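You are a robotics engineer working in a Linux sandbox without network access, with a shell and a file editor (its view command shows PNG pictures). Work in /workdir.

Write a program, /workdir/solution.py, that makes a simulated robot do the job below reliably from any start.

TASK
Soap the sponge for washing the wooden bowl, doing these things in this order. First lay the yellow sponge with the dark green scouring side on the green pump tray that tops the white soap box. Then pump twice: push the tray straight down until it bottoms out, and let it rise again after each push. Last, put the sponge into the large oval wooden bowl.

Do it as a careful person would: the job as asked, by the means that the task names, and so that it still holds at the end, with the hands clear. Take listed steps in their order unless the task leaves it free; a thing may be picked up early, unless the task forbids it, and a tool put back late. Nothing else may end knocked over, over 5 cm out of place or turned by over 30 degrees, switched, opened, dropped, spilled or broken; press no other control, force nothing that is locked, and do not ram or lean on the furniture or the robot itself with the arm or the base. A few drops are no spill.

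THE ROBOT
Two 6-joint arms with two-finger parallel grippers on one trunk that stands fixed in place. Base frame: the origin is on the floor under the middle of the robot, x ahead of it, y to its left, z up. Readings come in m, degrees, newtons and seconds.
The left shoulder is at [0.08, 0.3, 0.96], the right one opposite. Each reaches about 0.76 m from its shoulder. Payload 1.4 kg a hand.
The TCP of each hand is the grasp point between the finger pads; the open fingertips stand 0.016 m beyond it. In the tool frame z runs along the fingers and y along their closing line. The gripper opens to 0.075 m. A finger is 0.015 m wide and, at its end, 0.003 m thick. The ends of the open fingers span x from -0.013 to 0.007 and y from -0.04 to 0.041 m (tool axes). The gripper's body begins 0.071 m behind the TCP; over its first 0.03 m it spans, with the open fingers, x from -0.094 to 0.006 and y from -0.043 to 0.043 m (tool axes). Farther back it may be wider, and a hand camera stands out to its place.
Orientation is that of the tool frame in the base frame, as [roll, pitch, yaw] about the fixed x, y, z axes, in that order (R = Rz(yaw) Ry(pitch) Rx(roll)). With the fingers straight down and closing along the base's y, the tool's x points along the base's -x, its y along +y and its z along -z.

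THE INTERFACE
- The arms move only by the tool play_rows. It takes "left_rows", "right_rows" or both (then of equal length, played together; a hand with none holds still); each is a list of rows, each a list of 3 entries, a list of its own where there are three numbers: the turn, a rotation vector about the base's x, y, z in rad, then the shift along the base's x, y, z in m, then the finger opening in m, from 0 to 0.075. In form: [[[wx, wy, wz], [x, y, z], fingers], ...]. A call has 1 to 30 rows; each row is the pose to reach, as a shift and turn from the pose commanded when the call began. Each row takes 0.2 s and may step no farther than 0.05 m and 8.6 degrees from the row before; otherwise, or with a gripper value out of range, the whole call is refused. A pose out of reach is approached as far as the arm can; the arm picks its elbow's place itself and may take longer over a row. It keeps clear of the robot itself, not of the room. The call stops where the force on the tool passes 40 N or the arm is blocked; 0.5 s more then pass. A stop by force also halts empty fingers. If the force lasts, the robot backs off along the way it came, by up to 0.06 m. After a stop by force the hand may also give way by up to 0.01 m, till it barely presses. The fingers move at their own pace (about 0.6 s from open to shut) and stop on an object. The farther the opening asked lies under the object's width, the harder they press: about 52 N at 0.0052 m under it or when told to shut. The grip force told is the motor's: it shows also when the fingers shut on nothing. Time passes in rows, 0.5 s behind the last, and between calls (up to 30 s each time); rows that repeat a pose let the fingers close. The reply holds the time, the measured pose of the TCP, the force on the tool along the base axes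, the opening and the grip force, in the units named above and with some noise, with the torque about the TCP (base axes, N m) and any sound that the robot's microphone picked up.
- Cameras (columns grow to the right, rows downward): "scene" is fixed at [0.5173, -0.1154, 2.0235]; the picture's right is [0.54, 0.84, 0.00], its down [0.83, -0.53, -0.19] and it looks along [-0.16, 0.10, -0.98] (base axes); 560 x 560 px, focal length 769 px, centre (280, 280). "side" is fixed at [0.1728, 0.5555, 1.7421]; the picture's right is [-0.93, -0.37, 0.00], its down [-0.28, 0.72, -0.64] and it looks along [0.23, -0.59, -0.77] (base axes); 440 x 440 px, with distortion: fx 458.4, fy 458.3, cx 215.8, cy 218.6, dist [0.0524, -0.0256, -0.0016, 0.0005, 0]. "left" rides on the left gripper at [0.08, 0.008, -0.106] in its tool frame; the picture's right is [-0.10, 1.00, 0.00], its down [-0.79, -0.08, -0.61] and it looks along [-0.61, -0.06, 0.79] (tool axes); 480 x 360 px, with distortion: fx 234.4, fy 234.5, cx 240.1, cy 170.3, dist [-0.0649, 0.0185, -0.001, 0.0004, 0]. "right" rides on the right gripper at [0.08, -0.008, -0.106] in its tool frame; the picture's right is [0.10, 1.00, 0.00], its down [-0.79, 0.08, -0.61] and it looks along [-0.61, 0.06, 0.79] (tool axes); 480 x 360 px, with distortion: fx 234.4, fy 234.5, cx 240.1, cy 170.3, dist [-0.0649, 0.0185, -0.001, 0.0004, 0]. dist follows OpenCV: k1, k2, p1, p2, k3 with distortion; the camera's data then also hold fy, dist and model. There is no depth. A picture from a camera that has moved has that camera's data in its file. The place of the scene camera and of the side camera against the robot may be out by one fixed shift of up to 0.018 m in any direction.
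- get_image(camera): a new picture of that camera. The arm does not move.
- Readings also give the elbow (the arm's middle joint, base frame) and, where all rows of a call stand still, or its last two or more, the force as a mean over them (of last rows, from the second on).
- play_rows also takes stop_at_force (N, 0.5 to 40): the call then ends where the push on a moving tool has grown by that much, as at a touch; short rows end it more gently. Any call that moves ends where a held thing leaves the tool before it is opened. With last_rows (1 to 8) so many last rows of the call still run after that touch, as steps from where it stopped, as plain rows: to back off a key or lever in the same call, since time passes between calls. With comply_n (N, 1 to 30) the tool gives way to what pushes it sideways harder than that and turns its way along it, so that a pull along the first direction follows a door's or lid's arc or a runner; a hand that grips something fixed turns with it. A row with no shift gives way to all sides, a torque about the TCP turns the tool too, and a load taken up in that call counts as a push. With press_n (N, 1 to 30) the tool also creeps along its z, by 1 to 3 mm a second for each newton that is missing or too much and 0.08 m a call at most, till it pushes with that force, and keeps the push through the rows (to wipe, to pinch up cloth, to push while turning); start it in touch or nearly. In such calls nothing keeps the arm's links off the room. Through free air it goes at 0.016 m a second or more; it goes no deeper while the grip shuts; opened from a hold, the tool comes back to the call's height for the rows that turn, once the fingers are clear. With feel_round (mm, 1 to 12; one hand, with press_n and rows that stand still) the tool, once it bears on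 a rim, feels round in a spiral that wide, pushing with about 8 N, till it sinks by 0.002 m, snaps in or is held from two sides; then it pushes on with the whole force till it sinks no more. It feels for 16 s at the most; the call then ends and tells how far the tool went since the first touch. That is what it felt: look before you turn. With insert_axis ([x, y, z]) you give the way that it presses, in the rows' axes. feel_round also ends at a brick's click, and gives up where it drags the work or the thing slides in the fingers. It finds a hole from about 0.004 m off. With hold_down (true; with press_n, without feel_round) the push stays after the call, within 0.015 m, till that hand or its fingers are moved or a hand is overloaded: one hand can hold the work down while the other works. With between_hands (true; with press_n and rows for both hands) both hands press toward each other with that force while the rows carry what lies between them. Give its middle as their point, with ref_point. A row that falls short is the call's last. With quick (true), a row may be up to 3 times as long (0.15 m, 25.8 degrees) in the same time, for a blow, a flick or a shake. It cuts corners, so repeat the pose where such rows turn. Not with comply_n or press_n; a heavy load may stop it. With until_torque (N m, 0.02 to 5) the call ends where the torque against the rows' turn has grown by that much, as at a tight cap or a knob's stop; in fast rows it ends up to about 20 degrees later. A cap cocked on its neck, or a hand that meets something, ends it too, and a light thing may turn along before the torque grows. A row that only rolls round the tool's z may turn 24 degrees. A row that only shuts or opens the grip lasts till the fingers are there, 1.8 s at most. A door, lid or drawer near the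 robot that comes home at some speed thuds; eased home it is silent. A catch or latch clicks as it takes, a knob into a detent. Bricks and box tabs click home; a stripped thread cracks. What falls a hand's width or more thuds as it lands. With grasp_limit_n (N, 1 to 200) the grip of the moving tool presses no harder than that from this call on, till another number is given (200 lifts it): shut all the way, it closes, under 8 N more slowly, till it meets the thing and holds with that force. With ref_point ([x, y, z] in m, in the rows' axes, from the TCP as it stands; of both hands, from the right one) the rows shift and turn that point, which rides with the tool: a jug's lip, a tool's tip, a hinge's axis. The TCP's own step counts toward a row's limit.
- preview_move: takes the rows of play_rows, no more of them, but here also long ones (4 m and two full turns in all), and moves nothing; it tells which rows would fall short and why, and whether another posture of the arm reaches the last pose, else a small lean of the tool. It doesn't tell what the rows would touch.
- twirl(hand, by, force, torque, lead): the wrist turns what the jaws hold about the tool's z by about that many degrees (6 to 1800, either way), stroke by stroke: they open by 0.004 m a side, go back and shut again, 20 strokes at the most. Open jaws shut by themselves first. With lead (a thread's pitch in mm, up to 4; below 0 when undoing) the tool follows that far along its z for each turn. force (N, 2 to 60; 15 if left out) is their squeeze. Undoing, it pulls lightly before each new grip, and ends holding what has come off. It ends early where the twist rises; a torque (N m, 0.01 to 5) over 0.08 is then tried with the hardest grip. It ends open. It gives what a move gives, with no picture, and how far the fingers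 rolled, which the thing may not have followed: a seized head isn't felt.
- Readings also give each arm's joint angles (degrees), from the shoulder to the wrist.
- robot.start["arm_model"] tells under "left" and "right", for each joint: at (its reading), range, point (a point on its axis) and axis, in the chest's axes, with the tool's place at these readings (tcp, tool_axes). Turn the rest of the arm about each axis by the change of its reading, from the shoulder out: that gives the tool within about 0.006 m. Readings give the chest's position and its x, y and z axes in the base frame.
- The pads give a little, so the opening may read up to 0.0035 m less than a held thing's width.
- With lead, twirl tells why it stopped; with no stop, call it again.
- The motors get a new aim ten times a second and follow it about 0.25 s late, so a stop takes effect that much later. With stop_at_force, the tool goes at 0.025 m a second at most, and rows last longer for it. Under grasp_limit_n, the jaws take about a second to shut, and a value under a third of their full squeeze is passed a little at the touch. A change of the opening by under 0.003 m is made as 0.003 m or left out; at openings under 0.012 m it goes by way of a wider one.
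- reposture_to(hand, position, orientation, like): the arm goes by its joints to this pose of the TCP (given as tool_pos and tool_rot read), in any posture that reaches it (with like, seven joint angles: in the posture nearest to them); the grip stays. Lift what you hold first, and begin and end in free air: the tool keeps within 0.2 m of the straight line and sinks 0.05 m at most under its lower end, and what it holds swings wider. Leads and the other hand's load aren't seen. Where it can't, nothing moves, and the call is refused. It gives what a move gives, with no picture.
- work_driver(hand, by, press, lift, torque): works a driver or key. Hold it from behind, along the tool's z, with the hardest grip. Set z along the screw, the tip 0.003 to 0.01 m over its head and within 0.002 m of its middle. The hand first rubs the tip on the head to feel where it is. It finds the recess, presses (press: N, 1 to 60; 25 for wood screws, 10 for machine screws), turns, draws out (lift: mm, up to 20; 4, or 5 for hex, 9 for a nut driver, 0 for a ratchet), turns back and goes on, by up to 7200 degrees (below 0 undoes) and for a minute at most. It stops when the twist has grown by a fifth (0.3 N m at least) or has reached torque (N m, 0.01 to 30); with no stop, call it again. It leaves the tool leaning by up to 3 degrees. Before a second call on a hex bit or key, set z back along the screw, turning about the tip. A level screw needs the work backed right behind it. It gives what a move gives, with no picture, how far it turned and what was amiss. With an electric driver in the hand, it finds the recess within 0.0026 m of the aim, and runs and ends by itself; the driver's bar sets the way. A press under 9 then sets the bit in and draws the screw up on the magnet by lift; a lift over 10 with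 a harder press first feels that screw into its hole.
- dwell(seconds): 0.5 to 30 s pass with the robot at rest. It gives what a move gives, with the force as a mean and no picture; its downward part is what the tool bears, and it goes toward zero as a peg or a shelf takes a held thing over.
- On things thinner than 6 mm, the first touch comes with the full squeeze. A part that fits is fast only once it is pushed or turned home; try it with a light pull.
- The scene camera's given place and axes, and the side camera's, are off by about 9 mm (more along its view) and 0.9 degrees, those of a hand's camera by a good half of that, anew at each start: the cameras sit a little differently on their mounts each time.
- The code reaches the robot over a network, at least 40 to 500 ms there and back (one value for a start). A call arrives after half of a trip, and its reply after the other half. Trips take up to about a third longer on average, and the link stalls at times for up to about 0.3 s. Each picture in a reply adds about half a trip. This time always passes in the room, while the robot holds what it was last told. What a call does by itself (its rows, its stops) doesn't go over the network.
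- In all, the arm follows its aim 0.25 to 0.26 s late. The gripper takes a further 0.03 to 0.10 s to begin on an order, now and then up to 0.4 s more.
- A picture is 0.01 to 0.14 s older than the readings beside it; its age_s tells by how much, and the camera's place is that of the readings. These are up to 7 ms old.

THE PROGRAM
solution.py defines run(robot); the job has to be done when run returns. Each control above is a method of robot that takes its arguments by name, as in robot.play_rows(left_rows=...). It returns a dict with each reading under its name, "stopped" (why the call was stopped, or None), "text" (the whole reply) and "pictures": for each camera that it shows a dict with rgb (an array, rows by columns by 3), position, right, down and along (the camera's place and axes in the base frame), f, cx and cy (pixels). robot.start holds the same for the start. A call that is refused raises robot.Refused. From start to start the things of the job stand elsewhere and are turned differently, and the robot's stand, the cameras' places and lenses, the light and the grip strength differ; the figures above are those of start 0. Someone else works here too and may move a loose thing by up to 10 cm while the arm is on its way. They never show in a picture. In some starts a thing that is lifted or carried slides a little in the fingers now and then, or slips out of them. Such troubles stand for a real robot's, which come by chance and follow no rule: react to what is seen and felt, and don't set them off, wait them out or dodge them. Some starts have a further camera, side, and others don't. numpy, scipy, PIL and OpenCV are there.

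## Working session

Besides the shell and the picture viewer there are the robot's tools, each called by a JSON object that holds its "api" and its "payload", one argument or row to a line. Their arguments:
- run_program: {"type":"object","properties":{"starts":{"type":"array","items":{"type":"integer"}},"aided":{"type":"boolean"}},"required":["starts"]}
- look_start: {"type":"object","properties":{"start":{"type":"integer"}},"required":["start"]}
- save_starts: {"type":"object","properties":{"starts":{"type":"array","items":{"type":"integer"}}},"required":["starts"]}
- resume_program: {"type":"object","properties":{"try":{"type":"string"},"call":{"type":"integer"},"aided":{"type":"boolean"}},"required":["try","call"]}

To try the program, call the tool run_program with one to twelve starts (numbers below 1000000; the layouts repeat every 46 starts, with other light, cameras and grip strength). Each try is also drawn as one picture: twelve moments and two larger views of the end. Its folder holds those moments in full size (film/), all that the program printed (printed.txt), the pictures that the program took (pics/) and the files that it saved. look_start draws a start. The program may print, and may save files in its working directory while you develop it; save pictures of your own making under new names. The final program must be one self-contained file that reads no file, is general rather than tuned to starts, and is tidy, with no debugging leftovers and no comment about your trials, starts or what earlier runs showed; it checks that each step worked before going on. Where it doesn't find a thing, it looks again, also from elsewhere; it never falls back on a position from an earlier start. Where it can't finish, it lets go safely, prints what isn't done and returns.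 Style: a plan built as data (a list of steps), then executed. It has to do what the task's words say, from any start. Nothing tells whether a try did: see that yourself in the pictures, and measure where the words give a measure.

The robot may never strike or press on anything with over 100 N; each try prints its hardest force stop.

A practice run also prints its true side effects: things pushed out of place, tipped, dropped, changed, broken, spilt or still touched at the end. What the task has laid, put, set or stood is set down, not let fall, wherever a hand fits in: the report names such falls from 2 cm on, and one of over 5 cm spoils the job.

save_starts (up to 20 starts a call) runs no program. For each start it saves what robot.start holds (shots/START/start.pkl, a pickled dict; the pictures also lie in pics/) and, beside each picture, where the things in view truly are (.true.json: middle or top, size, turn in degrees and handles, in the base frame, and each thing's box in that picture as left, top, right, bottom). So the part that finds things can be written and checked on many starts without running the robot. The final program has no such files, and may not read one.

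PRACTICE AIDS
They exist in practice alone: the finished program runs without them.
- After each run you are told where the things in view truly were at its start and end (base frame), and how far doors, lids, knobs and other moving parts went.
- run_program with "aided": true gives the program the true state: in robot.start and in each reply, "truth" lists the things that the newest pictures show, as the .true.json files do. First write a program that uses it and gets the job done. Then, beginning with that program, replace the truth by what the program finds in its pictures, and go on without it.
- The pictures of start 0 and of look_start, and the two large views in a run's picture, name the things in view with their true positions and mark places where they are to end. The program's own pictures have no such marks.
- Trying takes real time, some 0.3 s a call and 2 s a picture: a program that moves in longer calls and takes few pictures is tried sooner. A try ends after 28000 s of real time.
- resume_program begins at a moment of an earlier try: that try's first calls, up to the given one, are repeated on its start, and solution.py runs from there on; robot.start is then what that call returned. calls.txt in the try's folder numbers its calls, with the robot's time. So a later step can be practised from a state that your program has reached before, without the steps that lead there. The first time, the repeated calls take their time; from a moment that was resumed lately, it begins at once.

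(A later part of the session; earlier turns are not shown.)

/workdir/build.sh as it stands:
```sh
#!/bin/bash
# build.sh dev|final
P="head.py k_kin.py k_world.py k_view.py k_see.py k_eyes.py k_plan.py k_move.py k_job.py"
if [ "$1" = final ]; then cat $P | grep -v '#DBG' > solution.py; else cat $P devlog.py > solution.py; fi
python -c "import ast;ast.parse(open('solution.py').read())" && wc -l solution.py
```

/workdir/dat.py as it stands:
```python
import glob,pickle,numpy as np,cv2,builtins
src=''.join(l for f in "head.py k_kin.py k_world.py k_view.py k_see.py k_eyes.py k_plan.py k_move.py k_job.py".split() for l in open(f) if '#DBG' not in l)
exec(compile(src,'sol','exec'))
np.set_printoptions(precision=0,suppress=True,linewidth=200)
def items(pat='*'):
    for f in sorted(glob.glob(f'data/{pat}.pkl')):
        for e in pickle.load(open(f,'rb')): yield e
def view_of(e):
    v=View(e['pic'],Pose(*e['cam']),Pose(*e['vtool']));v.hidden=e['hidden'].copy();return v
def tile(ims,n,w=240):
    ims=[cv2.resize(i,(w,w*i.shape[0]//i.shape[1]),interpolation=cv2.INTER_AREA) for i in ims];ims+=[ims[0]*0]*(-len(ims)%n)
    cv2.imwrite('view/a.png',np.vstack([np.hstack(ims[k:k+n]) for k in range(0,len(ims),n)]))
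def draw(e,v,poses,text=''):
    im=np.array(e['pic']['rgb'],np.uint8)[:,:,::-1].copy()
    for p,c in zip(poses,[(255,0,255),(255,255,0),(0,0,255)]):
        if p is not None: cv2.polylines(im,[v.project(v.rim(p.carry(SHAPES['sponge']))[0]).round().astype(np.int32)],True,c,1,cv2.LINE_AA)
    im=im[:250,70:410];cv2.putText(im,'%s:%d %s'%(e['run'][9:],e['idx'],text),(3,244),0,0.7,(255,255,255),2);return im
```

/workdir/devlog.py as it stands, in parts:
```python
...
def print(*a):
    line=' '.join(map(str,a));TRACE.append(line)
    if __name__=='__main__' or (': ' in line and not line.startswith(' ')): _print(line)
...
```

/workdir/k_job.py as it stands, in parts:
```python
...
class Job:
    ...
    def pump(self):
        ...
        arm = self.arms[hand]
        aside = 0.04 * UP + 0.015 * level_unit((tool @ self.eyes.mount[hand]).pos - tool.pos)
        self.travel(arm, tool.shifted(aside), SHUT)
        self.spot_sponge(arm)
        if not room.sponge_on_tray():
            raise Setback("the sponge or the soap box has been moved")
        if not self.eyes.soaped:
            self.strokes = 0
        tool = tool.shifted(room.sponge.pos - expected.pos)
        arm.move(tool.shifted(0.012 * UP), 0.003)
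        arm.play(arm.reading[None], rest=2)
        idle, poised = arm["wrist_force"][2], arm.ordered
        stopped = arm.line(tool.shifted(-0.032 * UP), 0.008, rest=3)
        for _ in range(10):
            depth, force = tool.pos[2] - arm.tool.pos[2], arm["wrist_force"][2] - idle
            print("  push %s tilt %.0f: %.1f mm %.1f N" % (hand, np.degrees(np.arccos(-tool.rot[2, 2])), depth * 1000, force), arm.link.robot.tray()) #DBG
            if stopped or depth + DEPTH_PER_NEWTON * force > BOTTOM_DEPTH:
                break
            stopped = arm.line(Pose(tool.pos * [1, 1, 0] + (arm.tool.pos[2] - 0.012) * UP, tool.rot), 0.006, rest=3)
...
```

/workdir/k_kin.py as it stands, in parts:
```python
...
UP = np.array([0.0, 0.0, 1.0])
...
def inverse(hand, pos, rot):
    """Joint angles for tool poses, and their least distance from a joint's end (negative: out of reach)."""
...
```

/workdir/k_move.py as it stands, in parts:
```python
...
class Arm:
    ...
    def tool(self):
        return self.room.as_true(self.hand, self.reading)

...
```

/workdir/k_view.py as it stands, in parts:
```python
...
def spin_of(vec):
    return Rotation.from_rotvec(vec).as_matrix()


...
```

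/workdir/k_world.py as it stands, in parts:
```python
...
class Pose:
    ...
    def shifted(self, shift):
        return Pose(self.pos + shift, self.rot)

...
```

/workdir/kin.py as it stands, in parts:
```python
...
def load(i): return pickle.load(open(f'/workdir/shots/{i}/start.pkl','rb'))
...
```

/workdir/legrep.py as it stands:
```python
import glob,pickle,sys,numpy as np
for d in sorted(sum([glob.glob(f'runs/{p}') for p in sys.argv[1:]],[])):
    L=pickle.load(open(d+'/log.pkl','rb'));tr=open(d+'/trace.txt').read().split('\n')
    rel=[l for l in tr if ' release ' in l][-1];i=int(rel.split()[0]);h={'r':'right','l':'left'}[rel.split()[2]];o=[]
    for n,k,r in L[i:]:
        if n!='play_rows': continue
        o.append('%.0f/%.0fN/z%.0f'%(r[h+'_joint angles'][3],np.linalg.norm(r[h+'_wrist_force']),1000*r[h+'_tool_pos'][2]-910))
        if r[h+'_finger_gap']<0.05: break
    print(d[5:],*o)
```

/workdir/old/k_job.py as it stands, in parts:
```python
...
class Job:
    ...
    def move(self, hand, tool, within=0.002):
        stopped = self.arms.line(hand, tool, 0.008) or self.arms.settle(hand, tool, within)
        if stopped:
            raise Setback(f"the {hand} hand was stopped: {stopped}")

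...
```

```bash
cd /workdir && python - <<'EOF'
import pickle,numpy as np
L=pickle.load(open('/workdir/runs/049_start80/log.pkl','rb'))
for j in L[0][2]['arm_model']['left']['joints'] if isinstance(L[0][2]['arm_model']['left'],dict) and 'joints' in L[0][2]['arm_model']['left'] else [L[0][2]['arm_model']['left']]: print(j)
for i in list(range(79,127)):
    n,k,r=L[i]
    if n=='play_rows': print(i,r['left_wrist_force'],r['left_moment'],[l for l in r['text'].split('\n') if not l.startswith(('time_s','left_','right_','chest'))])
print(np.round([np.r_[np.degrees(w),1000*np.array(p)] for w,p,g in L[94][1]['left_rows']]))
EOF
```

```text
{'at': [-0.27, 52.16, 0.0, 56.07, 71.21, 90.57, -0.3], 'range': [[-148.0, 173.0], [-88.0, 118.0], [0.0, 0.0], [2.0, 175.0], [-88.0, 88.0], [2.0, 178.0], [-118.0, 118.0]], 'point': [[0.06, 0.3, -0.0409], [0.08, 0.3001, 0.0], [0.08, 0.3001, 0.0], [0.2885, 0.3011, 0.162], [0.5399, 0.3023, 0.1423], [0.5802, 0.3025, 0.0687], [0.541, 0.3027, 0.033]], 'axis': [[0.0, 0.0, -1.0], [-0.0048, 1.0, 0.0], [0.0, 0.0, 0.0], [-0.0048, 1.0, 0.0], [-0.0048, 1.0, 0.0], [0.9999, 0.0048, 0.0098], [-0.0097, -0.0099, 0.9999]], 'slides': [False, False, False, False, False, False, False], 'tcp': [0.4983, 0.304, -0.0984], 'tool_axes': [[-1.0, 0.0004, -0.0097], [0.0003, 1.0, 0.0099], [0.0097, 0.0099, -0.9999]]}
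79 [-6.3, 3.3, -4.3] [-0.08, -0.01, 0.03] ["left joints allow a turn about the tool's z of: [180.0, -60.0]"]
82 [-5.0, 1.4, -2.3] [-0.02, 0.04, 0.04] ["left joints allow a turn about the tool's z of: [180.0, -60.0]"]
83 [-5.9, 2.3, -1.4] [-0.03, 0.05, 0.0] ["left joints allow a turn about the tool's z of: [180.0, -60.0]"]
84 [2.7, -1.2, 6.4] [0.13, 0.14, 0.0] ["left joints allow a turn about the tool's z of: [180.0, -60.0]"]
85 [2.2, -1.6, 7.6] [0.09, 0.13, 0.0] ["left joints allow a turn about the tool's z of: [180.0, -60.0]"]
86 [-2.4, 0.3, 7.6] [0.09, 0.11, -0.07] ["left joints allow a turn about the tool's z of: [180.0, -60.0]"]
87 [-0.4, -0.2, 10.3] [0.14, 0.22, -0.05] ["left joints allow a turn about the tool's z of: [180.0, -60.0]"]
88 [-7.0, 3.1, -5.4] [-0.08, -0.06, -0.05] ["left joints allow a turn about the tool's z of: [180.0, -60.0]"]
89 [5.9, -0.6, 1.4] [-0.04, -0.06, -0.07] ["left joints allow a turn about the tool's z of: [180.0, -60.0]"]
90 [10.5, -3.9, 6.6] [0.05, 0.02, -0.01] ["left joints allow a turn about the tool's z of: [180.0, -60.0]"]
94 [-7.6, 3.4, -5.2] [-0.04, -0.02, 0.09] ["left joints allow a turn about the tool's z of: [50.0, -40.0]"]
95 [-7.2, 4.0, -5.3] [-0.03, 0.01, 0.05] ["left joints allow a turn about the tool's z of: [50.0, -40.0]"]
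98 [-12.0, 5.8, -10.3] [-0.6, -1.18, 0.02] ["left joints allow a turn about the tool's z of: [0.0, -40.0]"]
99 [7.0, -3.3, -2.5] [-0.74, -1.44, 0.04] ['left hand out of reach, approached as far as the arm can: row 7 (row 7: joint 4 at its end (1 is at the shoulder); short by 0.005 m and 2.0 degrees)', "left joints allow a turn about the tool's z of: [0.0, -40.0]"]
100 [0.1, 0.1, -2.3] [-0.53, -1.17, -0.01] ['left hand out of reach, approached as far as the arm can: row 4 (row 4: joint 4 at its end (1 is at the shoulder); short by 0.008 m and 2.0 degrees)', "left joints allow a turn about the tool's z of: [0.0, -40.0]"]
101 [5.2, -2.6, -0.4] [-0.43, -0.97, 0.02] ['left hand out of reach, approached as far as the arm can: row 1 (row 1: joint 4 at its end (1 is at the shoulder); short by 0.003 m and 1.0 degrees)', "left joints allow a turn about the tool's z of: [0.0, -40.0]"]
102 [6.1, -1.9, -0.3] [-0.41, -1.04, 0.03] ["left joints allow a turn about the tool's z of: [0.0, -40.0]"]
103 [8.9, -4.4, 7.3] [0.02, -0.02, -0.01] ["left joints allow a turn about the tool's z of: [20.0, -40.0]"]
104 [0.7, -1.1, 5.0] [0.1, 0.09, 0.02] ["left joints allow a turn about the tool's z of: [40.0, -40.0]"]
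105 [1.8, -1.2, 6.0] [0.15, 0.13, -0.03] ["left joints allow a turn about the tool's z of: [50.0, -40.0]"]
106 [-12.9, 6.5, -10.9] [-0.59, -1.23, -0.04] ['left hand out of reach, approached as far as the arm can: row 6 (row 6: joint 4 at its end (1 is at the shoulder); short by 0.011 m and 1.0 degrees)', "left joints allow a turn about the tool's z of: [0.0, -40.0]"]
107 [5.0, -2.4, -0.8] [-0.49, -1.07, -0.05] ['left hand out of reach, approached as far as the arm can: row 3 (row 3: joint 4 at its end (1 is at the shoulder); short by 0.012 m and 1.0 degrees)', "left joints allow a turn about the tool's z of: [0.0, -40.0]"]
108 [3.8, -1.9, -0.9] [-0.54, -1.11, -0.06] ['left hand out of reach, approached as far as the arm can: row 4 (row 4: joint 4 at its end (1 is at the shoulder); short by 0.008 m and 0.0 degrees)', "left joints allow a turn about the tool's z of: [0.0, -40.0]"]
109 [8.0, -4.6, 0.9] [-0.56, -1.05, 0.0] ['left hand out of reach, approached as far as the arm can: row 3 (row 3: joint 4 at its end (1 is at the shoulder); short by 0.006 m and 0.0 degrees)', "left joints allow a turn about the tool's z of: [0.0, -40.0]"]
110 [1.5, 0.2, -3.7] [-0.47, -0.99, -0.05] ['left hand out of reach, approached as far as the arm can: row 3 (row 3: joint 4 at its end (1 is at the shoulder); short by 0.009 m and 1.0 degrees)', "left joints allow a turn about the tool's z of: [0.0, -40.0]"]
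113 [4.4, -2.1, -0.6] [-0.47, -0.99, -0.06] ['left hand out of reach, approached as far as the arm can: row 3 (row 3: joint 4 at its end (1 is at the shoulder); short by 0.007 m and 2.0 degrees)', "left joints allow a turn about the tool's z of: [0.0, -40.0]"]
114 [8.6, -4.2, 4.0] [0.08, 0.04, 0.02] ["left joints allow a turn about the tool's z of: [200.0, -40.0]"]
115 [-2.3, 0.2, -2.0] [-0.02, 0.02, 0.03] ["left joints allow a turn about the tool's z of: [190.0, -40.0]"]
118 [0.7, -0.2, 1.1] [0.06, 0.05, 0.05] ["left joints allow a turn about the tool's z of: [190.0, -40.0]"]
119 [-5.6, 1.4, -1.2] [-0.01, -0.07, 0.0] ["left joints allow a turn about the tool's z of: [190.0, -40.0]"]
120 [-1.8, 0.0, 0.8] [0.03, 0.0, 0.05] ["left joints allow a turn about the tool's z of: [190.0, -40.0]"]
121 [1.6, -0.8, 6.0] [0.09, 0.1, 0.03] ["left joints allow a turn about the tool's z of: [190.0, -40.0]"]
122 [1.7, 0.6, 7.7] [0.09, 0.11, 0.0] ["left joints allow a turn about the tool's z of: [190.0, -40.0]"]
123 [-1.8, 1.1, 7.1] [0.11, 0.1, -0.06] ["left joints allow a turn about the tool's z of: [190.0, -40.0]"]
124 [-6.9, 1.7, -5.4] [-0.04, -0.08, 0.02] ["left joints allow a turn about the tool's z of: [190.0, -40.0]"]
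125 [-4.7, 2.1, -5.5] [-0.04, -0.09, -0.05] ["left joints allow a turn about the tool's z of: [190.0, -40.0]"]
126 [-0.4, 0.0, -0.2] [0.03, -0.02, -0.03] ["left joints allow a turn about the tool's z of: [190.0, -40.0]"]
[[  0.   0.   1.  -1.   1.  -0.]
 [  1.   1.   2.  -4.   3.  -1.]
 [  1.   2.   3.  -7.   7.  -2.]
 [  2.   4.   6. -13.  12.  -4.]
 [  3.   5.   9. -19.  18.  -5.]
 [  6.   4.  14. -20.  23.  -5.]
 [  8.   2.  19. -17.  26.  -2.]
 [ 10.   0.  25. -13.  31.   2.]
 [  7.   6.  27. -21.  36.  -2.]
 [  3.  12.  27. -31.  38.  -5.]
 [ -1.  15.  25. -38.  33.  -4.]
 [ -3.  12.  21. -30.  20.  -0.]
 [ -4.  10.  19. -22.  11.   2.]
 [ -4.   7.  16. -15.   5.   4.]
 [ -5.   6.  15. -11.   1.   6.]
 [ -5.   5.  14.  -9.  -2.   7.]
 [ -5.   5.  14.  -7.  -4.   8.]]
```

```bash
cd /workdir && cat > cmdrep.py <<'EOF'
from dat import *
import sys
np.set_printoptions(precision=0,suppress=True,linewidth=220)
def reading(r,h): return Pose(np.array(r[h+'_tool_pos']),Rotation.from_euler('xyz',r[h+'_tool_rot'],degrees=True).as_matrix())
d,h,a,b=sys.argv[1],sys.argv[2],int(sys.argv[3]),int(sys.argv[4])
L=pickle.load(open('runs/'+d+'/log.pkl','rb'));C=reading(L[0][2],h)
for i,(n,k,r) in enumerate(L):
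    if n!='play_rows' or h+'_rows' not in k: continue
    w,p,g=k[h+'_rows'][-1];C=Pose(C.pos+p,spin_of(np.array(w))@C.rot);R=reading(r,h)
    if a<=i<=b: print(i,'cmd-meas',1000*(C.pos-R.pos),np.degrees(Rotation.from_matrix(C.rot@R.rot.T).as_rotvec()),'qc',np.degrees(inverse(h,C.pos,C.rot)[0]),'qm',np.degrees(inverse(h,R.pos,R.rot)[0]),[l[50:150] for l in r['text'].split('\n') if 'reach' in l])
EOF
python cmdrep.py 049_start80 left 0 126
```

```text
2 cmd-meas [-56.  -2.  48.] [-0. 14. -0.] qc [  0.  60.  14. 105.  -1.   0.] qm [ 0. 52. 39. 74. -1.  0.] ['rm can: row 4 (row 4: joint 4 at its end (1 is at the shoulder); short by 0.023 m and 0.0 degrees)']
3 cmd-meas [-153.  -58.  147.] [ -0.  -8. -35.] qc [-43.   1.  28. 128.  -7. -17.] qm [ -8.  -1.  81.  84.  -4. -17.] ['rm can: row 13 (row 13: joint 4 at its end (1 is at the shoulder); short by 0.03 m and 7.0 degrees)']
4 cmd-meas [-207.  -95.  212.] [  3. -24. -56.] qc [-117.    8.   14.  144.  -41.  -48.] qm [-15. -12.  83.  86.  -3. -11.] ['rm can: row 14 (row 14: joint 4 at its end (1 is at the shoulder); short by 0.01 m and 2.0 degrees)']
5 cmd-meas [-250. -126.  266.] [  4. -38. -72.] qc [-138.   11.   14.  143.  -54.  -43.] qm [-17. -15.  83.  86.  -3.  -9.] ['rm can: row 7 (row 7: joint 4 at its end (1 is at the shoulder); short by 0.009 m and 2.0 degrees)']
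14 cmd-meas [-240. -127.  265.] [  4. -37. -73.] qc [-165.   22.   14.  172.  -46.  -96.] qm [  0. -38. 110.  87.   0.   1.] []
15 cmd-meas [-241. -127.  265.] [  7. -37. -73.] qc [-164.   22.   14.  173.  -46.  -96.] qm [  0. -38. 110.  85.   0.  -0.] []
79 cmd-meas [-239. -129.  263.] [ 28. -61. -47.] qc [-77.  23.  14.  76. -39.  -7.] qm [-24.  28.  57.  64.   4. -56.] []
82 cmd-meas [-237. -126.  262.] [ 27. -59. -50.] qc [-74.  19.  24.  72. -37.  -7.] qm [-23.  32.  55.  63.   4. -55.] []
83 cmd-meas [-237. -127.  262.] [ 27. -59. -50.] qc [-74.  19.  24.  72. -37.  -7.] qm [-23.  32.  55.  63.   4. -55.] []
84 cmd-meas [-241. -122.  249.] [ 29. -58. -48.] qc [-74.   4.  61.  51. -37.  -7.] qm [-23.  29.  67.  51.   4. -55.] []
85 cmd-meas [-244. -119.  239.] [ 30. -56. -49.] qc [-74.   3.  62.  52. -37.  -9.] qm [-23.  29.  68.  51.   4. -55.] []
86 cmd-meas [-248. -116.  230.] [ 30. -54. -50.] qc [-74.   3.  64.  54. -36. -10.] qm [-23.  29.  69.  50.   4. -55.] []
87 cmd-meas [-251. -113.  222.] [ 31. -52. -51.] qc [-74.   2.  66.  55. -36. -12.] qm [-23.  29.  70.  50.   4. -55.] []
88 cmd-meas [-239. -127.  262.] [ 28. -59. -50.] qc [-74.  24.  14.  77. -37.  -7.] qm [-23.  34.  49.  67.   4. -55.] []
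89 cmd-meas [-244. -127.  272.] [ 27. -59. -50.] qc [-77.  23.  14.  80. -39.  -9.] qm [-23.  33.  49.  69.   3. -55.] []
90 cmd-meas [-242. -127.  273.] [ 28. -60. -49.] qc [-78.  23.  14.  80. -41.  -9.] qm [-24.  31.  49.  70.   3. -56.] []
94 cmd-meas [-240. -129.  264.] [ 38. -55. -48.] qc [-81.  24.  14.  88. -53. -29.] qm [-24.  29.  51.  72.   1. -72.] []
95 cmd-meas [-240. -128.  263.] [ 37. -55. -48.] qc [-81.  25.  14.  88. -51. -28.] qm [-24.  29.  51.  72.   2. -72.] []
98 cmd-meas [-274. -111.  235.] [ 41. -44. -49.] qc [-76.  27.  14.  91. -45. -27.] qm [-24.  44.  30.  72.  -0. -70.] []
99 cmd-meas [-303.  -98.  248.] [ 35. -35. -58.] qc [-77.  28.  14. 105. -39. -37.] qm [-25.  47.  32.  75.  -1. -70.] ['rm can: row 7 (row 7: joint 4 at its end (1 is at the shoulder); short by 0.005 m and 2.0 degrees)']
100 cmd-meas [-307.  -96.  256.] [ 32. -32. -61.] qc [-80.  26.  14. 113. -37. -43.] qm [-25.  42.  38.  77.  -1. -70.] ['rm can: row 4 (row 4: joint 4 at its end (1 is at the shoulder); short by 0.008 m and 2.0 degrees)']
101 cmd-meas [-307.  -96.  273.] [ 31. -32. -62.] qc [-80.  26.  14. 115. -36. -44.] qm [-25.  42.  40.  77.  -1. -70.] ['rm can: row 1 (row 1: joint 4 at its end (1 is at the shoulder); short by 0.003 m and 1.0 degrees)']
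102 cmd-meas [-307.  -96.  273.] [ 31. -32. -62.] qc [-80.  26.  14. 115. -36. -44.] qm [-25.  42.  40.  77.  -1. -70.] []
103 cmd-meas [-290. -104.  263.] [ 28. -34. -63.] qc [-79.  28.  14. 112. -36. -42.] qm [-25.  42.  43.  77.  -1. -71.] []
104 cmd-meas [-277. -109.  255.] [ 31. -37. -62.] qc [-77.  29.  14. 107. -38. -39.] qm [-25.  40.  46.  73.  -1. -71.] []
105 cmd-meas [-279. -106.  246.] [ 34. -37. -59.] qc [-76.  30.  14. 103. -38. -36.] qm [-25.  41.  48.  68.  -1. -70.] []
106 cmd-meas [-313.  -92.  270.] [ 33. -30. -60.] qc [-80.  25.  14. 115. -36. -44.] qm [-25.  41.  38.  76.  -1. -70.] ['rm can: row 6 (row 6: joint 4 at its end (1 is at the shoulder); short by 0.011 m and 1.0 degrees)']
107 cmd-meas [-336.  -89.  308.] [ 31. -28. -63.] qc [-84.  24.  14. 122. -36. -51.] qm [-25.  41.  40.  78.  -1. -70.] ['rm can: row 3 (row 3: joint 4 at its end (1 is at the shoulder); short by 0.012 m and 1.0 degrees)']
108 cmd-meas [-354.  -87.  334.] [ 31. -28. -62.] qc [-88.  23.  14. 127. -37. -55.] qm [-25.  39.  40.  78.  -1. -70.] ['rm can: row 4 (row 4: joint 4 at its end (1 is at the shoulder); short by 0.008 m and 0.0 degrees)']
109 cmd-meas [-366.  -86.  359.] [ 31. -27. -63.] qc [-91.  22.  14. 130. -37. -59.] qm [-25.  38.  42.  78.  -1. -71.] ['rm can: row 3 (row 3: joint 4 at its end (1 is at the shoulder); short by 0.006 m and 0.0 degrees)']
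110 cmd-meas [-373.  -87.  380.] [ 31. -27. -63.] qc [-94.  22.  14. 133. -37. -62.] qm [-25.  37.  43.  79.  -1. -71.] ['rm can: row 3 (row 3: joint 4 at its end (1 is at the shoulder); short by 0.009 m and 1.0 degrees)']
113 cmd-meas [-378.  -86.  397.] [ 29. -32. -63.] qc [-98.  20.  14. 134. -42. -67.] qm [-25.  35.  45.  79.  -1. -72.] ['rm can: row 3 (row 3: joint 4 at its end (1 is at the shoulder); short by 0.007 m and 2.0 degrees)']
114 cmd-meas [-344. -102.  404.] [ 27. -42. -62.] qc [-102.   19.   14.  133.  -48.  -69.] qm [-25.  25.  58.  79.   0. -71.] []
115 cmd-meas [-342. -103.  402.] [ 35. -47. -54.] qc [-99.  19.  14. 123. -55. -59.] qm [-24.  25.  59.  69.   1. -71.] []
118 cmd-meas [-342. -102.  394.] [ 35. -49. -51.] qc [-95.  18.  14. 116. -53. -53.] qm [-21.  26.  63.  62.   6. -70.] []
119 cmd-meas [-344. -102.  394.] [ 34. -49. -51.] qc [-94.  18.  14. 116. -52. -53.] qm [-21.  26.  64.  61.   7. -69.] []
120 cmd-meas [-344. -102.  394.] [ 34. -49. -51.] qc [-94.  18.  14. 116. -52. -53.] qm [-21.  26.  64.  61.   7. -69.] []
121 cmd-meas [-347.  -98.  383.] [ 35. -48. -51.] qc [-94.  19.  14. 116. -52. -54.] qm [-21.  25.  75.  51.   7. -69.] []
122 cmd-meas [-350.  -95.  375.] [ 36. -46. -51.] qc [-95.  19.  14. 118. -51. -56.] qm [-21.  24.  77.  50.   7. -70.] []
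123 cmd-meas [-352.  -92.  367.] [ 37. -44. -52.] qc [-95.  20.  14. 120. -49. -58.] qm [-21.  24.  78.  49.   7. -70.] []
124 cmd-meas [-343. -102.  399.] [ 34. -50. -51.] qc [-94.  17.  14. 116. -52. -53.] qm [-20.  28.  60.  65.   7. -69.] []
125 cmd-meas [-346. -101.  409.] [ 33. -50. -52.] qc [-98.  18.  14. 120. -54. -58.] qm [-22.  27.  58.  68.   5. -70.] []
126 cmd-meas [-345. -102.  406.] [ 34. -50. -51.] qc [-99.  17.  14. 120. -55. -59.] qm [-22.  25.  58.  68.   6. -70.] []
```

```bash
cd /workdir && cat > jumps.py <<'EOF'
import pickle,sys,glob,numpy as np
np.set_printoptions(precision=0,suppress=True,linewidth=220)
for d in sorted(glob.glob('runs/0*')):
    try: L=pickle.load(open(d+'/log.pkl','rb'))
    except Exception: continue
    last={};step='';pr=L[0][2]
    for i,(n,k,r) in enumerate(L):
        if n=='mark': step=k[0][:16]
        for t in r.get('truth',[]):
            if t['name'] in('washing-up soap caddy','wooden dough bowl'):
                l=last.get(t['name'])
                if l is not None and np.linalg.norm(np.subtract(t['centre'],l['centre']))>0.02:
                    q=r if n=='play_rows' else pr
                    dist=min(np.linalg.norm(np.subtract(q[h+'_tool_pos'],l['centre'])) for h in('left','right'))
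                    rows=[np.linalg.norm(v[-1][1]) for v in k.values()] if n=='play_rows' else [0]
                    print(d[5:],i,step,n,t['name'][-5:],1000*np.subtract(t['centre'],l['centre']),'dyaw',t['yaw']-l['yaw'],'dist %.0f ord %.0f t %.0f'%(1000*dist,1000*rows[0],q['time_s']))
                last[t['name']]=t
        if n=='play_rows': pr=r
EOF
python jumps.py
```

```text
Traceback (most recent call last):
  File "/workdir/jumps.py", line 6, in <module>
    last={};step='';pr=L[0][2]
                       ~~~~^^^
IndexError: tuple index out of range
```

```bash
cd /workdir && cat pm.py; python pm.py 3 360 runs/049_start106/pics 045_left 048_left 051_left 054_left 062_left 093_left
```

```text
import sys,cv2,numpy as np
# pm.py ncols height dir name name ...
n,H,d=int(sys.argv[1]),int(sys.argv[2]),sys.argv[3];ims=[]
for a in sys.argv[4:]:
    im=cv2.imread(f'runs/{d}/pics/{a}.png');im=cv2.resize(im,(int(im.shape[1]*H/im.shape[0]),H),interpolation=cv2.INTER_AREA);cv2.putText(im,a,(3,H-6),0,0.5,(255,0,255),1);ims.append(im)
rows=[np.hstack(ims[k:k+n]) for k in range(0,len(ims),n)];W=max(r.shape[1] for r in rows)
cv2.imwrite('view/a.png',np.vstack([np.pad(r,((0,0),(0,W-r.shape[1]),(0,0))) for r in rows]))[ WARN:0@0.010] global loadsave.cpp:275 findDecoder imread_('runs/runs/049_start106/pics/pics/045_left.png'): can't open/read file: check file path/integrity
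Traceback (most recent call last):
  File "/workdir/pm.py", line 5, in <module>
    im=cv2.imread(f'runs/{d}/pics/{a}.png');im=cv2.resize(im,(int(im.shape[1]*H/im.shape[0]),H),interpolation=cv2.INTER_AREA);cv2.putText(im,a,(3,H-6),0,0.5,(255,0,255),1);ims.append(im)
                                                                  ^^^^^^^^
AttributeError: 'NoneType' object has no attribute 'shape'
```

```bash
cd /workdir && sed -i "s/    last={};step='';pr=L\[0\]\[2\]/    if len(L[0])<3: continue\n    last={};step='';pr=L[0][2]/" jumps.py && python jumps.py; python pm.py 3 300 049_start106 045_left 048_left 051_left 054_left 062_left 093_left
```

```text
008_start22 10 lay the sponge o play_rows caddy [ 21. -40.   0.] dyaw 1.0 dist 190 ord 353 t 21
011_start12 51 lay the sponge o play_rows caddy [-63. -34.  -2.] dyaw 8.0 dist 59 ord 33 t 100
014_start15 34 lay the sponge o play_rows caddy [  6. -22.   0.] dyaw 1.0 dist 109 ord 239 t 55
014_start15 35 lay the sponge o get_image caddy [  9. -34.   0.] dyaw 0.0 dist 123 ord 0 t 55
016_start35 44 lay the sponge o play_rows caddy [ -5. -43.   0.] dyaw 0.0 dist 97 ord 62 t 67
016_start35 45 lay the sponge o play_rows caddy [ -4. -36.   0.] dyaw 0.0 dist 82 ord 27 t 68
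016_start40 142 put the sponge i play_rows  bowl [-34.   1.   0.] dyaw 3.0 dist 106 ord 69 t 197
017_start42 130 put the sponge i play_rows  bowl [-19.  10.   0.] dyaw -14.0 dist 256 ord 184 t 228
022_start57 45 lay the sponge o play_rows caddy [ 52. -57.  -2.] dyaw -5.0 dist 69 ord 0 t 73
022_start61 43 lay the sponge o play_rows caddy [ 17. -70.   0.] dyaw 1.0 dist 73 ord 29 t 68
022_start62 43 lay the sponge o play_rows caddy [68.  4.  0.] dyaw 3.0 dist 155 ord 460 t 86
027_start60 42 lay the sponge o play_rows caddy [-50. -52.   0.] dyaw -1.0 dist 64 ord 28 t 63
027_start67 39 lay the sponge o play_rows caddy [ 45. -44.   0.] dyaw 1.0 dist 61 ord 28 t 58
028_start81 199 put the sponge i play_rows  bowl [ -3. -56.   0.] dyaw 349.0 dist 119 ord 201 t 341
035_start103 38 lay the sponge o play_rows caddy [-49. -22.  -2.] dyaw 3.0 dist 70 ord 25 t 67
035_start98 38 lay the sponge o play_rows caddy [-62. -55.   0.] dyaw 4.0 dist 68 ord 32 t 61
049_start106 49 lay the sponge o play_rows caddy [-54. -27.   0.] dyaw 0.0 dist 70 ord 0 t 76
```

View /workdir/view/a.png

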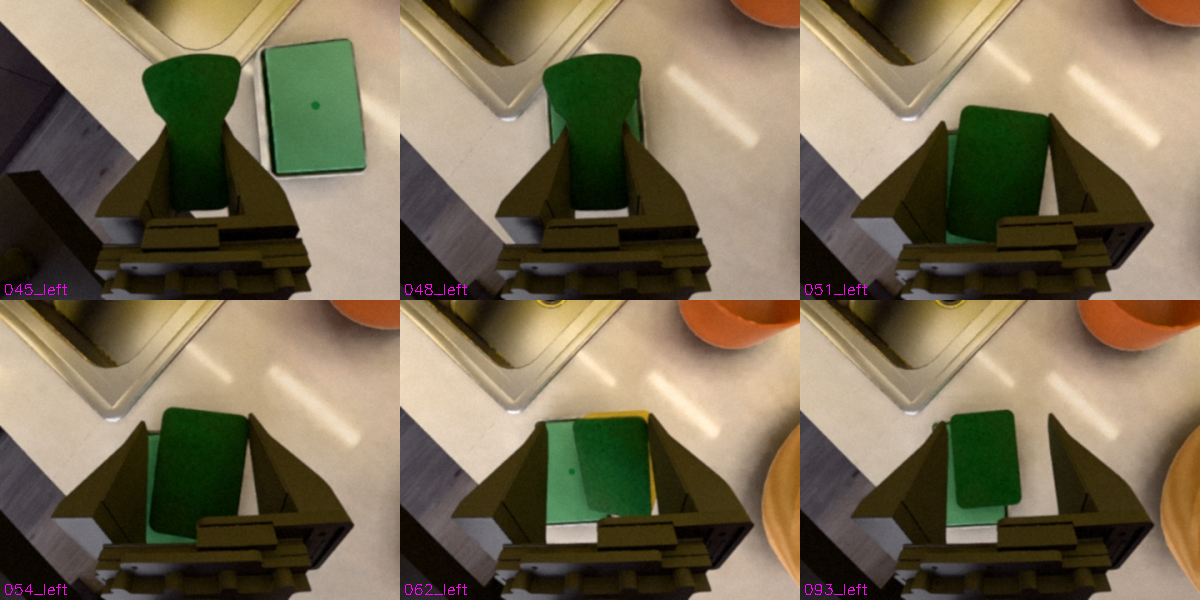

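```bash
cd /workdir && python - <<'EOF'
s=open('k_job.py').read()
a='''        tool = tool.shifted(room.sponge.pos - expected.pos)
        arm.move(tool.shifted(0.012 * UP), 0.003)
'''
b='''        tool = Pose(tool.pos + room.sponge.pos - expected.pos, arm.tool.rot)
        arm.move(tool.shifted(0.012 * UP), 0.003)
'''
assert a in s; s=s.replace(a,b)
open('k_job.py','w').write(s)
EOF
./build.sh dev; export OMP_NUM_THREADS=1; python legrep.py '049*'; cat > pumpmv.py <<'EOF'
import pickle,sys,glob,re,numpy as np
np.set_printoptions(precision=0,suppress=True,linewidth=220)
out=[]
for d in sorted(sum([glob.glob(f'runs/{p}') for p in sys.argv[1:]],[])):
    try: L=pickle.load(open(d+'/log.pkl','rb'))
    except Exception: continue
    if 'truth' not in L[0][2]: continue
    step='';sp=None;seen=[]
    for i,(n,k,r) in enumerate(L):
        if n=='mark': step=k[0]
        for t in r.get('truth',[]):
            if t['name']=='sponge': sp=np.array(t['centre'])
        if n=='saw' and step.startswith('pump') and 'mis' in k and 'sponge' in k['mis'][4]: seen.append((k['mis'][4]['sponge'][0],sp))
    if len(seen)%2==0 and seen:
        v=[(1000*np.linalg.norm((seen[j+1][0]-seen[j][0])[:2]),1000*np.linalg.norm((seen[j+1][1]-seen[j][1])[:2])) for j in range(0,len(seen),2)]
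        out+=v
        if max(a for a,b in v)>15 or len(sys.argv)==2: print(d[5:],np.array(v).tolist().__repr__() and ' '.join('%.0f/%.0f'%x for x in v))
o=np.array(out);print(len(o),'seen',np.percentile(o[:,0],[50,90,99,100]),'true',np.percentile(o[:,1],[50,90,99,100]))
EOF
python pumpmv.py '03*' '04*'
```

```text
1830 solution.py
049_start106 65/2N/z77 63/6N/z79 62/2N/z86 63/10N/z120 65/6N/z142 65/2N/z139
049_start238 29/2N/z66 28/1N/z70 27/7N/z81 32/4N/z110 44/11N/z126 44/4N/z126
049_start244 37/2N/z67 32/11N/z66 33/5N/z71 36/5N/z102 41/16N/z124 41/8N/z123
049_start304 50/0N/z60 47/7N/z69 42/5N/z87 39/5N/z101 35/10N/z125 36/5N/z125
049_start305 43/1N/z87 37/12N/z101 44/4N/z95 47/7N/z127 55/10N/z138 56/7N/z137
049_start60 35/4N/z56 29/3N/z59 36/6N/z66 36/3N/z95 45/6N/z109 46/3N/z111
049_start80 34/1N/z66 27/10N/z70 32/10N/z87 39/3N/z102 46/7N/z126 46/4N/z126
049_start81 35/2N/z66 27/10N/z94 28/9N/z88 28/11N/z111 31/11N/z144 33/3N/z139
043_start80 18/1 13/1 11/5
044_start80 16/1 15/2
049_start80 9/3 36/22 9/0
132 seen [ 2.  8. 17. 36.] true [ 1.  4.  7. 22.]
```

```bash
cd /workdir && grep -H "tray peaks" runs/0[34]*/printed.txt | awk -F'peaks' '{n=gsub(/8\.0|7\.[0-9]/,"&",$2); if(n!=2) print $1,$2}'; echo; sed -n '/pump the first/,/put the sponge/p' runs/043_start80/trace.txt | cut -c1-160
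```

```text
runs/034_start95/printed.txt:tray   [8.0, 8.0, 7.7]
runs/043_start80/printed.txt:tray   [8.0, 8.0, 8.0, 2.6]
runs/049_start80/printed.txt:tray   [8.0, 8.0, 8.0, 2.1]

== 67 #53 pump the first time
  71 saw sponge 0.82 d[  3 -10   3] -1° mis z20 [-3 -4  0]
  push left tilt 25: 18.2 mm 8.7 N 0.008
  push left tilt 25: 21.4 mm 8.2 N 0.008
  push left tilt 25: 24.4 mm 8.2 N 0.008
  push left tilt 25: 28.2 mm 13.7 N 0.008
  82 saw sponge 0.52 d[-11 -19   5] 2° mis z32 [ 1 -2  1]
  86 saw sponge 0.80 d[ 11 -21   2] 2° mis z17 [ 2 -1  0] S
  push left tilt 25: 14.5 mm 10.3 N 0.008
  push left tilt 25: 17.4 mm 8.7 N 0.008
  push left tilt 25: 19.9 mm 10.7 N 0.008
  push left tilt 25: 23.8 mm 13.3 N 0.008
  97 saw sponge 0.76 d[  4 -11   3] -2° mis z23 [-3 -2 -1] S
== 99 #80 pump the second time
  101 saw sponge 0.72 d[ 10 -16   2] -1° mis z17 [ 0 -2  0] S
  push left tilt 25: 14.2 mm 6.8 N 0.008
  push left tilt 25: 17.2 mm 7.2 N 0.008
  push left tilt 25: 19.8 mm 7.9 N 0.008
  push left tilt 25: 22.9 mm 8.2 N 0.008
  push left tilt 25: 25.8 mm 10.6 N 0.008
  113 saw sponge 0.71 d[  6 -11   3] -0° mis z20 [-2 -1  0] S
== 115 #93 put the sponge into the bowl
```

{"api": "run_program", "payload": {
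  "starts": [80,126,172,106,91,102],
  "aided": true
}}

```text
start 80: the program ran to its end; ended at 263 s after 136 calls; force stops 0; side effects: none; picture: runs/050_start80/film.png
truly, at the start (base frame, m): sponge middle [0.37, -0.115, 0.926]; washing-up soap caddy middle [0.511, 0.079, 0.93], turned -116.0 degrees; soap caddy tray middle [0.511, 0.079, 0.954], slid to -0.0 (shut 0.0, open 0.008); wooden dough bowl middle [0.754, -0.207, 0.962], turned 5.0 degrees; linen top drawer middle [0.553, -0.156, 0.755], slid to 0.0 (shut 0.0, open 0.43); sink cupboard right door middle [0.359, 0.301, 0.512], turned to 0.0 degrees (shut 0.0, open 105.0); terracotta bowl middle [0.858, 0.06, 0.953], turned -90.0 degrees
truly, at the end (base frame, m): sponge middle [0.675, -0.211, 0.952]; washing-up soap caddy middle [0.511, 0.079, 0.93], turned -116.0 degrees; soap caddy tray middle [0.511, 0.079, 0.954], slid to -0.0 (shut 0.0, open 0.008); wooden dough bowl middle [0.754, -0.207, 0.962], turned 5.0 degrees
truly, parts that move: soap caddy tray slides from 0 (shut) to 8 (open) mm: -0 at the start, -0 to 8 on the way, -0 at the end; linen top drawer slides from 0 (shut) to 430 (open) mm: 0 at the start, 0 to 0 on the way, 0 at the end; sink cupboard right door turns from 0 (shut) to 105 (open) degrees: 0 at the start, 0 to 0 on the way, 0 at the end; kitchen tap lever turns from 0 (shut) to 48 (open) degrees: -0 at the start, -0 to -0 on the way, -0 at the end; splashback socket switch turns from -7 (shut) to 7 (open) degrees: -7 at the start, -7 to -7 on the way, -7 at the end; second splashback socket switch turns from -7 (shut) to 7 (open) degrees: 7 at the start, 7 to 7 on the way, 7 at the end
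Done: the sponge is soaped and lies in the bowl.
tray peaks [8.0, 8.0, 2.7]

start 126: the program ran to its end; ended at 227 s after 122 calls; force stops 0; side effects: none; picture: runs/050_start126/film.png
truly, at the start (base frame, m): sponge middle [0.37, -0.115, 0.926]; washing-up soap caddy middle [0.511, 0.079, 0.93], turned -116.0 degrees; soap caddy tray middle [0.511, 0.079, 0.954], slid to -0.0 (shut 0.0, open 0.008); wooden dough bowl middle [0.754, -0.207, 0.962], turned 5.0 degrees; linen top drawer middle [0.553, -0.156, 0.755], slid to 0.0 (shut 0.0, open 0.43); sink cupboard right door middle [0.359, 0.301, 0.512], turned to 0.0 degrees (shut 0.0, open 105.0)
truly, at the end (base frame, m): sponge middle [0.684, -0.216, 0.948]; washing-up soap caddy middle [0.511, 0.079, 0.93], turned -116.0 degrees; soap caddy tray middle [0.511, 0.079, 0.954], slid to -0.0 (shut 0.0, open 0.008); wooden dough bowl middle [0.75, -0.204, 0.962], turned 10.0 degrees
truly, parts that move: soap caddy tray slides from 0 (shut) to 8 (open) mm: -0 at the start, -0 to 8 on the way, -0 at the end; linen top drawer slides from 0 (shut) to 430 (open) mm: 0 at the start, 0 to 0 on the way, 0 at the end; sink cupboard right door turns from 0 (shut) to 105 (open) degrees: 0 at the start, 0 to 0 on the way, 0 at the end; splashback socket switch turns from -7 (shut) to 7 (open) degrees: -7 at the start, -7 to -7 on the way, -7 at the end; kitchen tap lever turns from 0 (shut) to 48 (open) degrees: -0 at the start, -0 to -0 on the way, -0 at the end; second splashback socket switch turns from -7 (shut) to 7 (open) degrees: 7 at the start, 7 to 7 on the way, 7 at the end
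Done: the sponge is soaped and lies in the bowl.
tray peaks [8.0, 8.0, 2.5]

start 172: the program ran to its end; ended at 241 s after 135 calls; force stops 0; side effects: none; picture: runs/050_start172/film.png
truly, at the start (base frame, m): sponge middle [0.37, -0.115, 0.926]; washing-up soap caddy middle [0.511, 0.079, 0.93], turned -116.0 degrees; soap caddy tray middle [0.511, 0.079, 0.954], slid to -0.0 (shut 0.0, open 0.008); wooden dough bowl middle [0.754, -0.207, 0.962], turned 5.0 degrees; linen top drawer middle [0.553, -0.156, 0.755], slid to 0.0 (shut 0.0, open 0.43); sink cupboard right door middle [0.359, 0.301, 0.512], turned to 0.0 degrees (shut 0.0, open 105.0); terracotta bowl middle [0.858, 0.06, 0.953], turned -90.0 degrees
truly, at the end (base frame, m): sponge middle [0.683, -0.21, 0.949]; washing-up soap caddy middle [0.511, 0.079, 0.93], turned -116.0 degrees; soap caddy tray middle [0.511, 0.079, 0.954], slid to -0.0 (shut 0.0, open 0.008); wooden dough bowl middle [0.752, -0.205, 0.962], turned 8.0 degrees
truly, parts that move: soap caddy tray slides from 0 (shut) to 8 (open) mm: -0 at the start, -0 to 8 on the way, -0 at the end; linen top drawer slides from 0 (shut) to 430 (open) mm: 0 at the start, 0 to 0 on the way, 0 at the end; sink cupboard right door turns from 0 (shut) to 105 (open) degrees: 0 at the start, 0 to 0 on the way, 0 at the end; kitchen tap lever turns from 0 (shut) to 48 (open) degrees: -0 at the start, -0 to -0 on the way, -0 at the end; second splashback socket switch turns from -7 (shut) to 7 (open) degrees: 7 at the start, 7 to 7 on the way, 7 at the end; splashback socket switch turns from -7 (shut) to 7 (open) degrees: -7 at the start, -7 to -7 on the way, -7 at the end
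Done: the sponge is soaped and lies in the bowl.
tray peaks [8.0, 8.0, 2.5]

start 106: the program ran to its end; ended at 254 s after 137 calls; force stops 0; side effects: none; picture: runs/050_start106/film.png
truly, at the start (base frame, m): sponge middle [0.467, -0.037, 0.926]; washing-up soap caddy middle [0.542, 0.137, 0.93], turned 46.0 degrees; soap caddy tray middle [0.542, 0.137, 0.954], slid to -0.0 (shut 0.0, open 0.008); wooden dough bowl middle [0.72, -0.164, 0.962], turned -8.0 degrees; linen top drawer middle [0.603, -0.106, 0.755], slid to 0.0 (shut 0.0, open 0.43); sink cupboard right door middle [0.409, 0.351, 0.512], turned to 0.0 degrees (shut 0.0, open 105.0)
truly, at the end (base frame, m): sponge middle [0.703, -0.12, 0.953]; washing-up soap caddy middle [0.483, 0.096, 0.93], turned 48.0 degrees; soap caddy tray middle [0.483, 0.096, 0.954], slid to -0.0 (shut 0.0, open 0.008); wooden dough bowl middle [0.72, -0.164, 0.962], turned -8.0 degrees
truly, parts that move: soap caddy tray slides from 0 (shut) to 8 (open) mm: -0 at the start, -0 to 8 on the way, -0 at the end; linen top drawer slides from 0 (shut) to 430 (open) mm: 0 at the start, 0 to 0 on the way, 0 at the end; sink cupboard right door turns from 0 (shut) to 105 (open) degrees: 0 at the start, 0 to 0 on the way, 0 at the end; linen middle drawer slides from 0 (shut) to 430 (open) mm: 0 at the start, 0 to 0 on the way, 0 at the end; kitchen tap lever turns from 0 (shut) to 48 (open) degrees: -0 at the start, -0 to -0 on the way, -0 at the end; second splashback socket switch turns from -7 (shut) to 7 (open) degrees: 7 at the start, 7 to 7 on the way, 7 at the end; splashback socket switch turns from -7 (shut) to 7 (open) degrees: -7 at the start, -7 to -7 on the way, -7 at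 the end
Done: the sponge is soaped and lies in the bowl.
tray peaks [8.0, 8.0, 2.9]

start 91: the program ran to its end; ended at 253 s after 157 calls; force stops 0; side effects: none; picture: runs/050_start91/film.png
truly, at the start (base frame, m): sponge middle [0.44, 0.007, 0.926]; washing-up soap caddy middle [0.588, 0.029, 0.93], turned -91.0 degrees; soap caddy tray middle [0.588, 0.029, 0.954], slid to -0.0 (shut 0.0, open 0.008); wooden dough bowl middle [0.746, -0.283, 0.962], turned -89.0 degrees; linen top drawer middle [0.603, -0.206, 0.755], slid to 0.0 (shut 0.0, open 0.43); sink cupboard right door middle [0.409, 0.251, 0.512], turned to 0.0 degrees (shut 0.0, open 105.0)
truly, at the end (base frame, m): sponge middle [0.723, -0.274, 0.969]; washing-up soap caddy middle [0.588, 0.029, 0.93], turned -91.0 degrees; soap caddy tray middle [0.588, 0.029, 0.954], slid to -0.0 (shut 0.0, open 0.008); wooden dough bowl middle [0.746, -0.283, 0.962], turned -89.0 degrees
truly, parts that move: soap caddy tray slides from 0 (shut) to 8 (open) mm: -0 at the start, -0 to 8 on the way, -0 at the end; linen top drawer slides from 0 (shut) to 430 (open) mm: 0 at the start, 0 to 0 on the way, 0 at the end; sink cupboard right door turns from 0 (shut) to 105 (open) degrees: 0 at the start, 0 to 0 on the way, 0 at the end; kitchen tap lever turns from 0 (shut) to 48 (open) degrees: -0 at the start, -0 to -0 on the way, -0 at the end; splashback socket switch turns from -7 (shut) to 7 (open) degrees: -7 at the start, -7 to -7 on the way, -7 at the end; second splashback socket switch turns from -7 (shut) to 7 (open) degrees: 7 at the start, 7 to 7 on the way, 7 at the end
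Done: the sponge is soaped and lies in the bowl.
tray peaks [8.0, 8.0, 1.9]

start 102: the program ran to its end; ended at 354 s after 212 calls; force stops 0; side effects: none; picture: runs/050_start102/film.png
truly, at the start (base frame, m): sponge middle [0.517, -0.069, 0.926]; washing-up soap caddy middle [0.618, 0.08, 0.93], turned 171.0 degrees; soap caddy tray middle [0.618, 0.08, 0.954], slid to -0.0 (shut 0.0, open 0.008); wooden dough bowl middle [0.731, -0.236, 0.962], turned 88.0 degrees; linen top drawer middle [0.603, -0.106, 0.755], slid to 0.0 (shut 0.0, open 0.43); sink cupboard right door middle [0.409, 0.351, 0.512], turned to 0.0 degrees (shut 0.0, open 105.0)
truly, at the end (base frame, m): sponge middle [0.701, -0.237, 0.969]; washing-up soap caddy middle [0.618, 0.08, 0.93], turned 171.0 degrees; soap caddy tray middle [0.618, 0.08, 0.954], slid to -0.0 (shut 0.0, open 0.008); wooden dough bowl middle [0.731, -0.236, 0.962], turned 88.0 degrees
truly, parts that move: soap caddy tray slides from 0 (shut) to 8 (open) mm: -0 at the start, -0 to 8 on the way, -0 at the end; linen top drawer slides from 0 (shut) to 430 (open) mm: 0 at the start, 0 to 0 on the way, 0 at the end; sink cupboard right door turns from 0 (shut) to 105 (open) degrees: 0 at the start, 0 to 0 on the way, 0 at the end; linen middle drawer slides from 0 (shut) to 430 (open) mm: 0 at the start, 0 to 0 on the way, 0 at the end; kitchen tap lever turns from 0 (shut) to 48 (open) degrees: -0 at the start, -0 to -0 on the way, -0 at the end; splashback socket switch turns from -7 (shut) to 7 (open) degrees: -7 at the start, -7 to -7 on the way, -7 at the end; second splashback socket switch turns from -7 (shut) to 7 (open) degrees: 7 at the start, 7 to 7 on the way, 7 at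 the end
Done: the sponge is soaped and lies in the bowl.
tray peaks [1.6, 8.0, 8.0, 2.7, 1.9]
```

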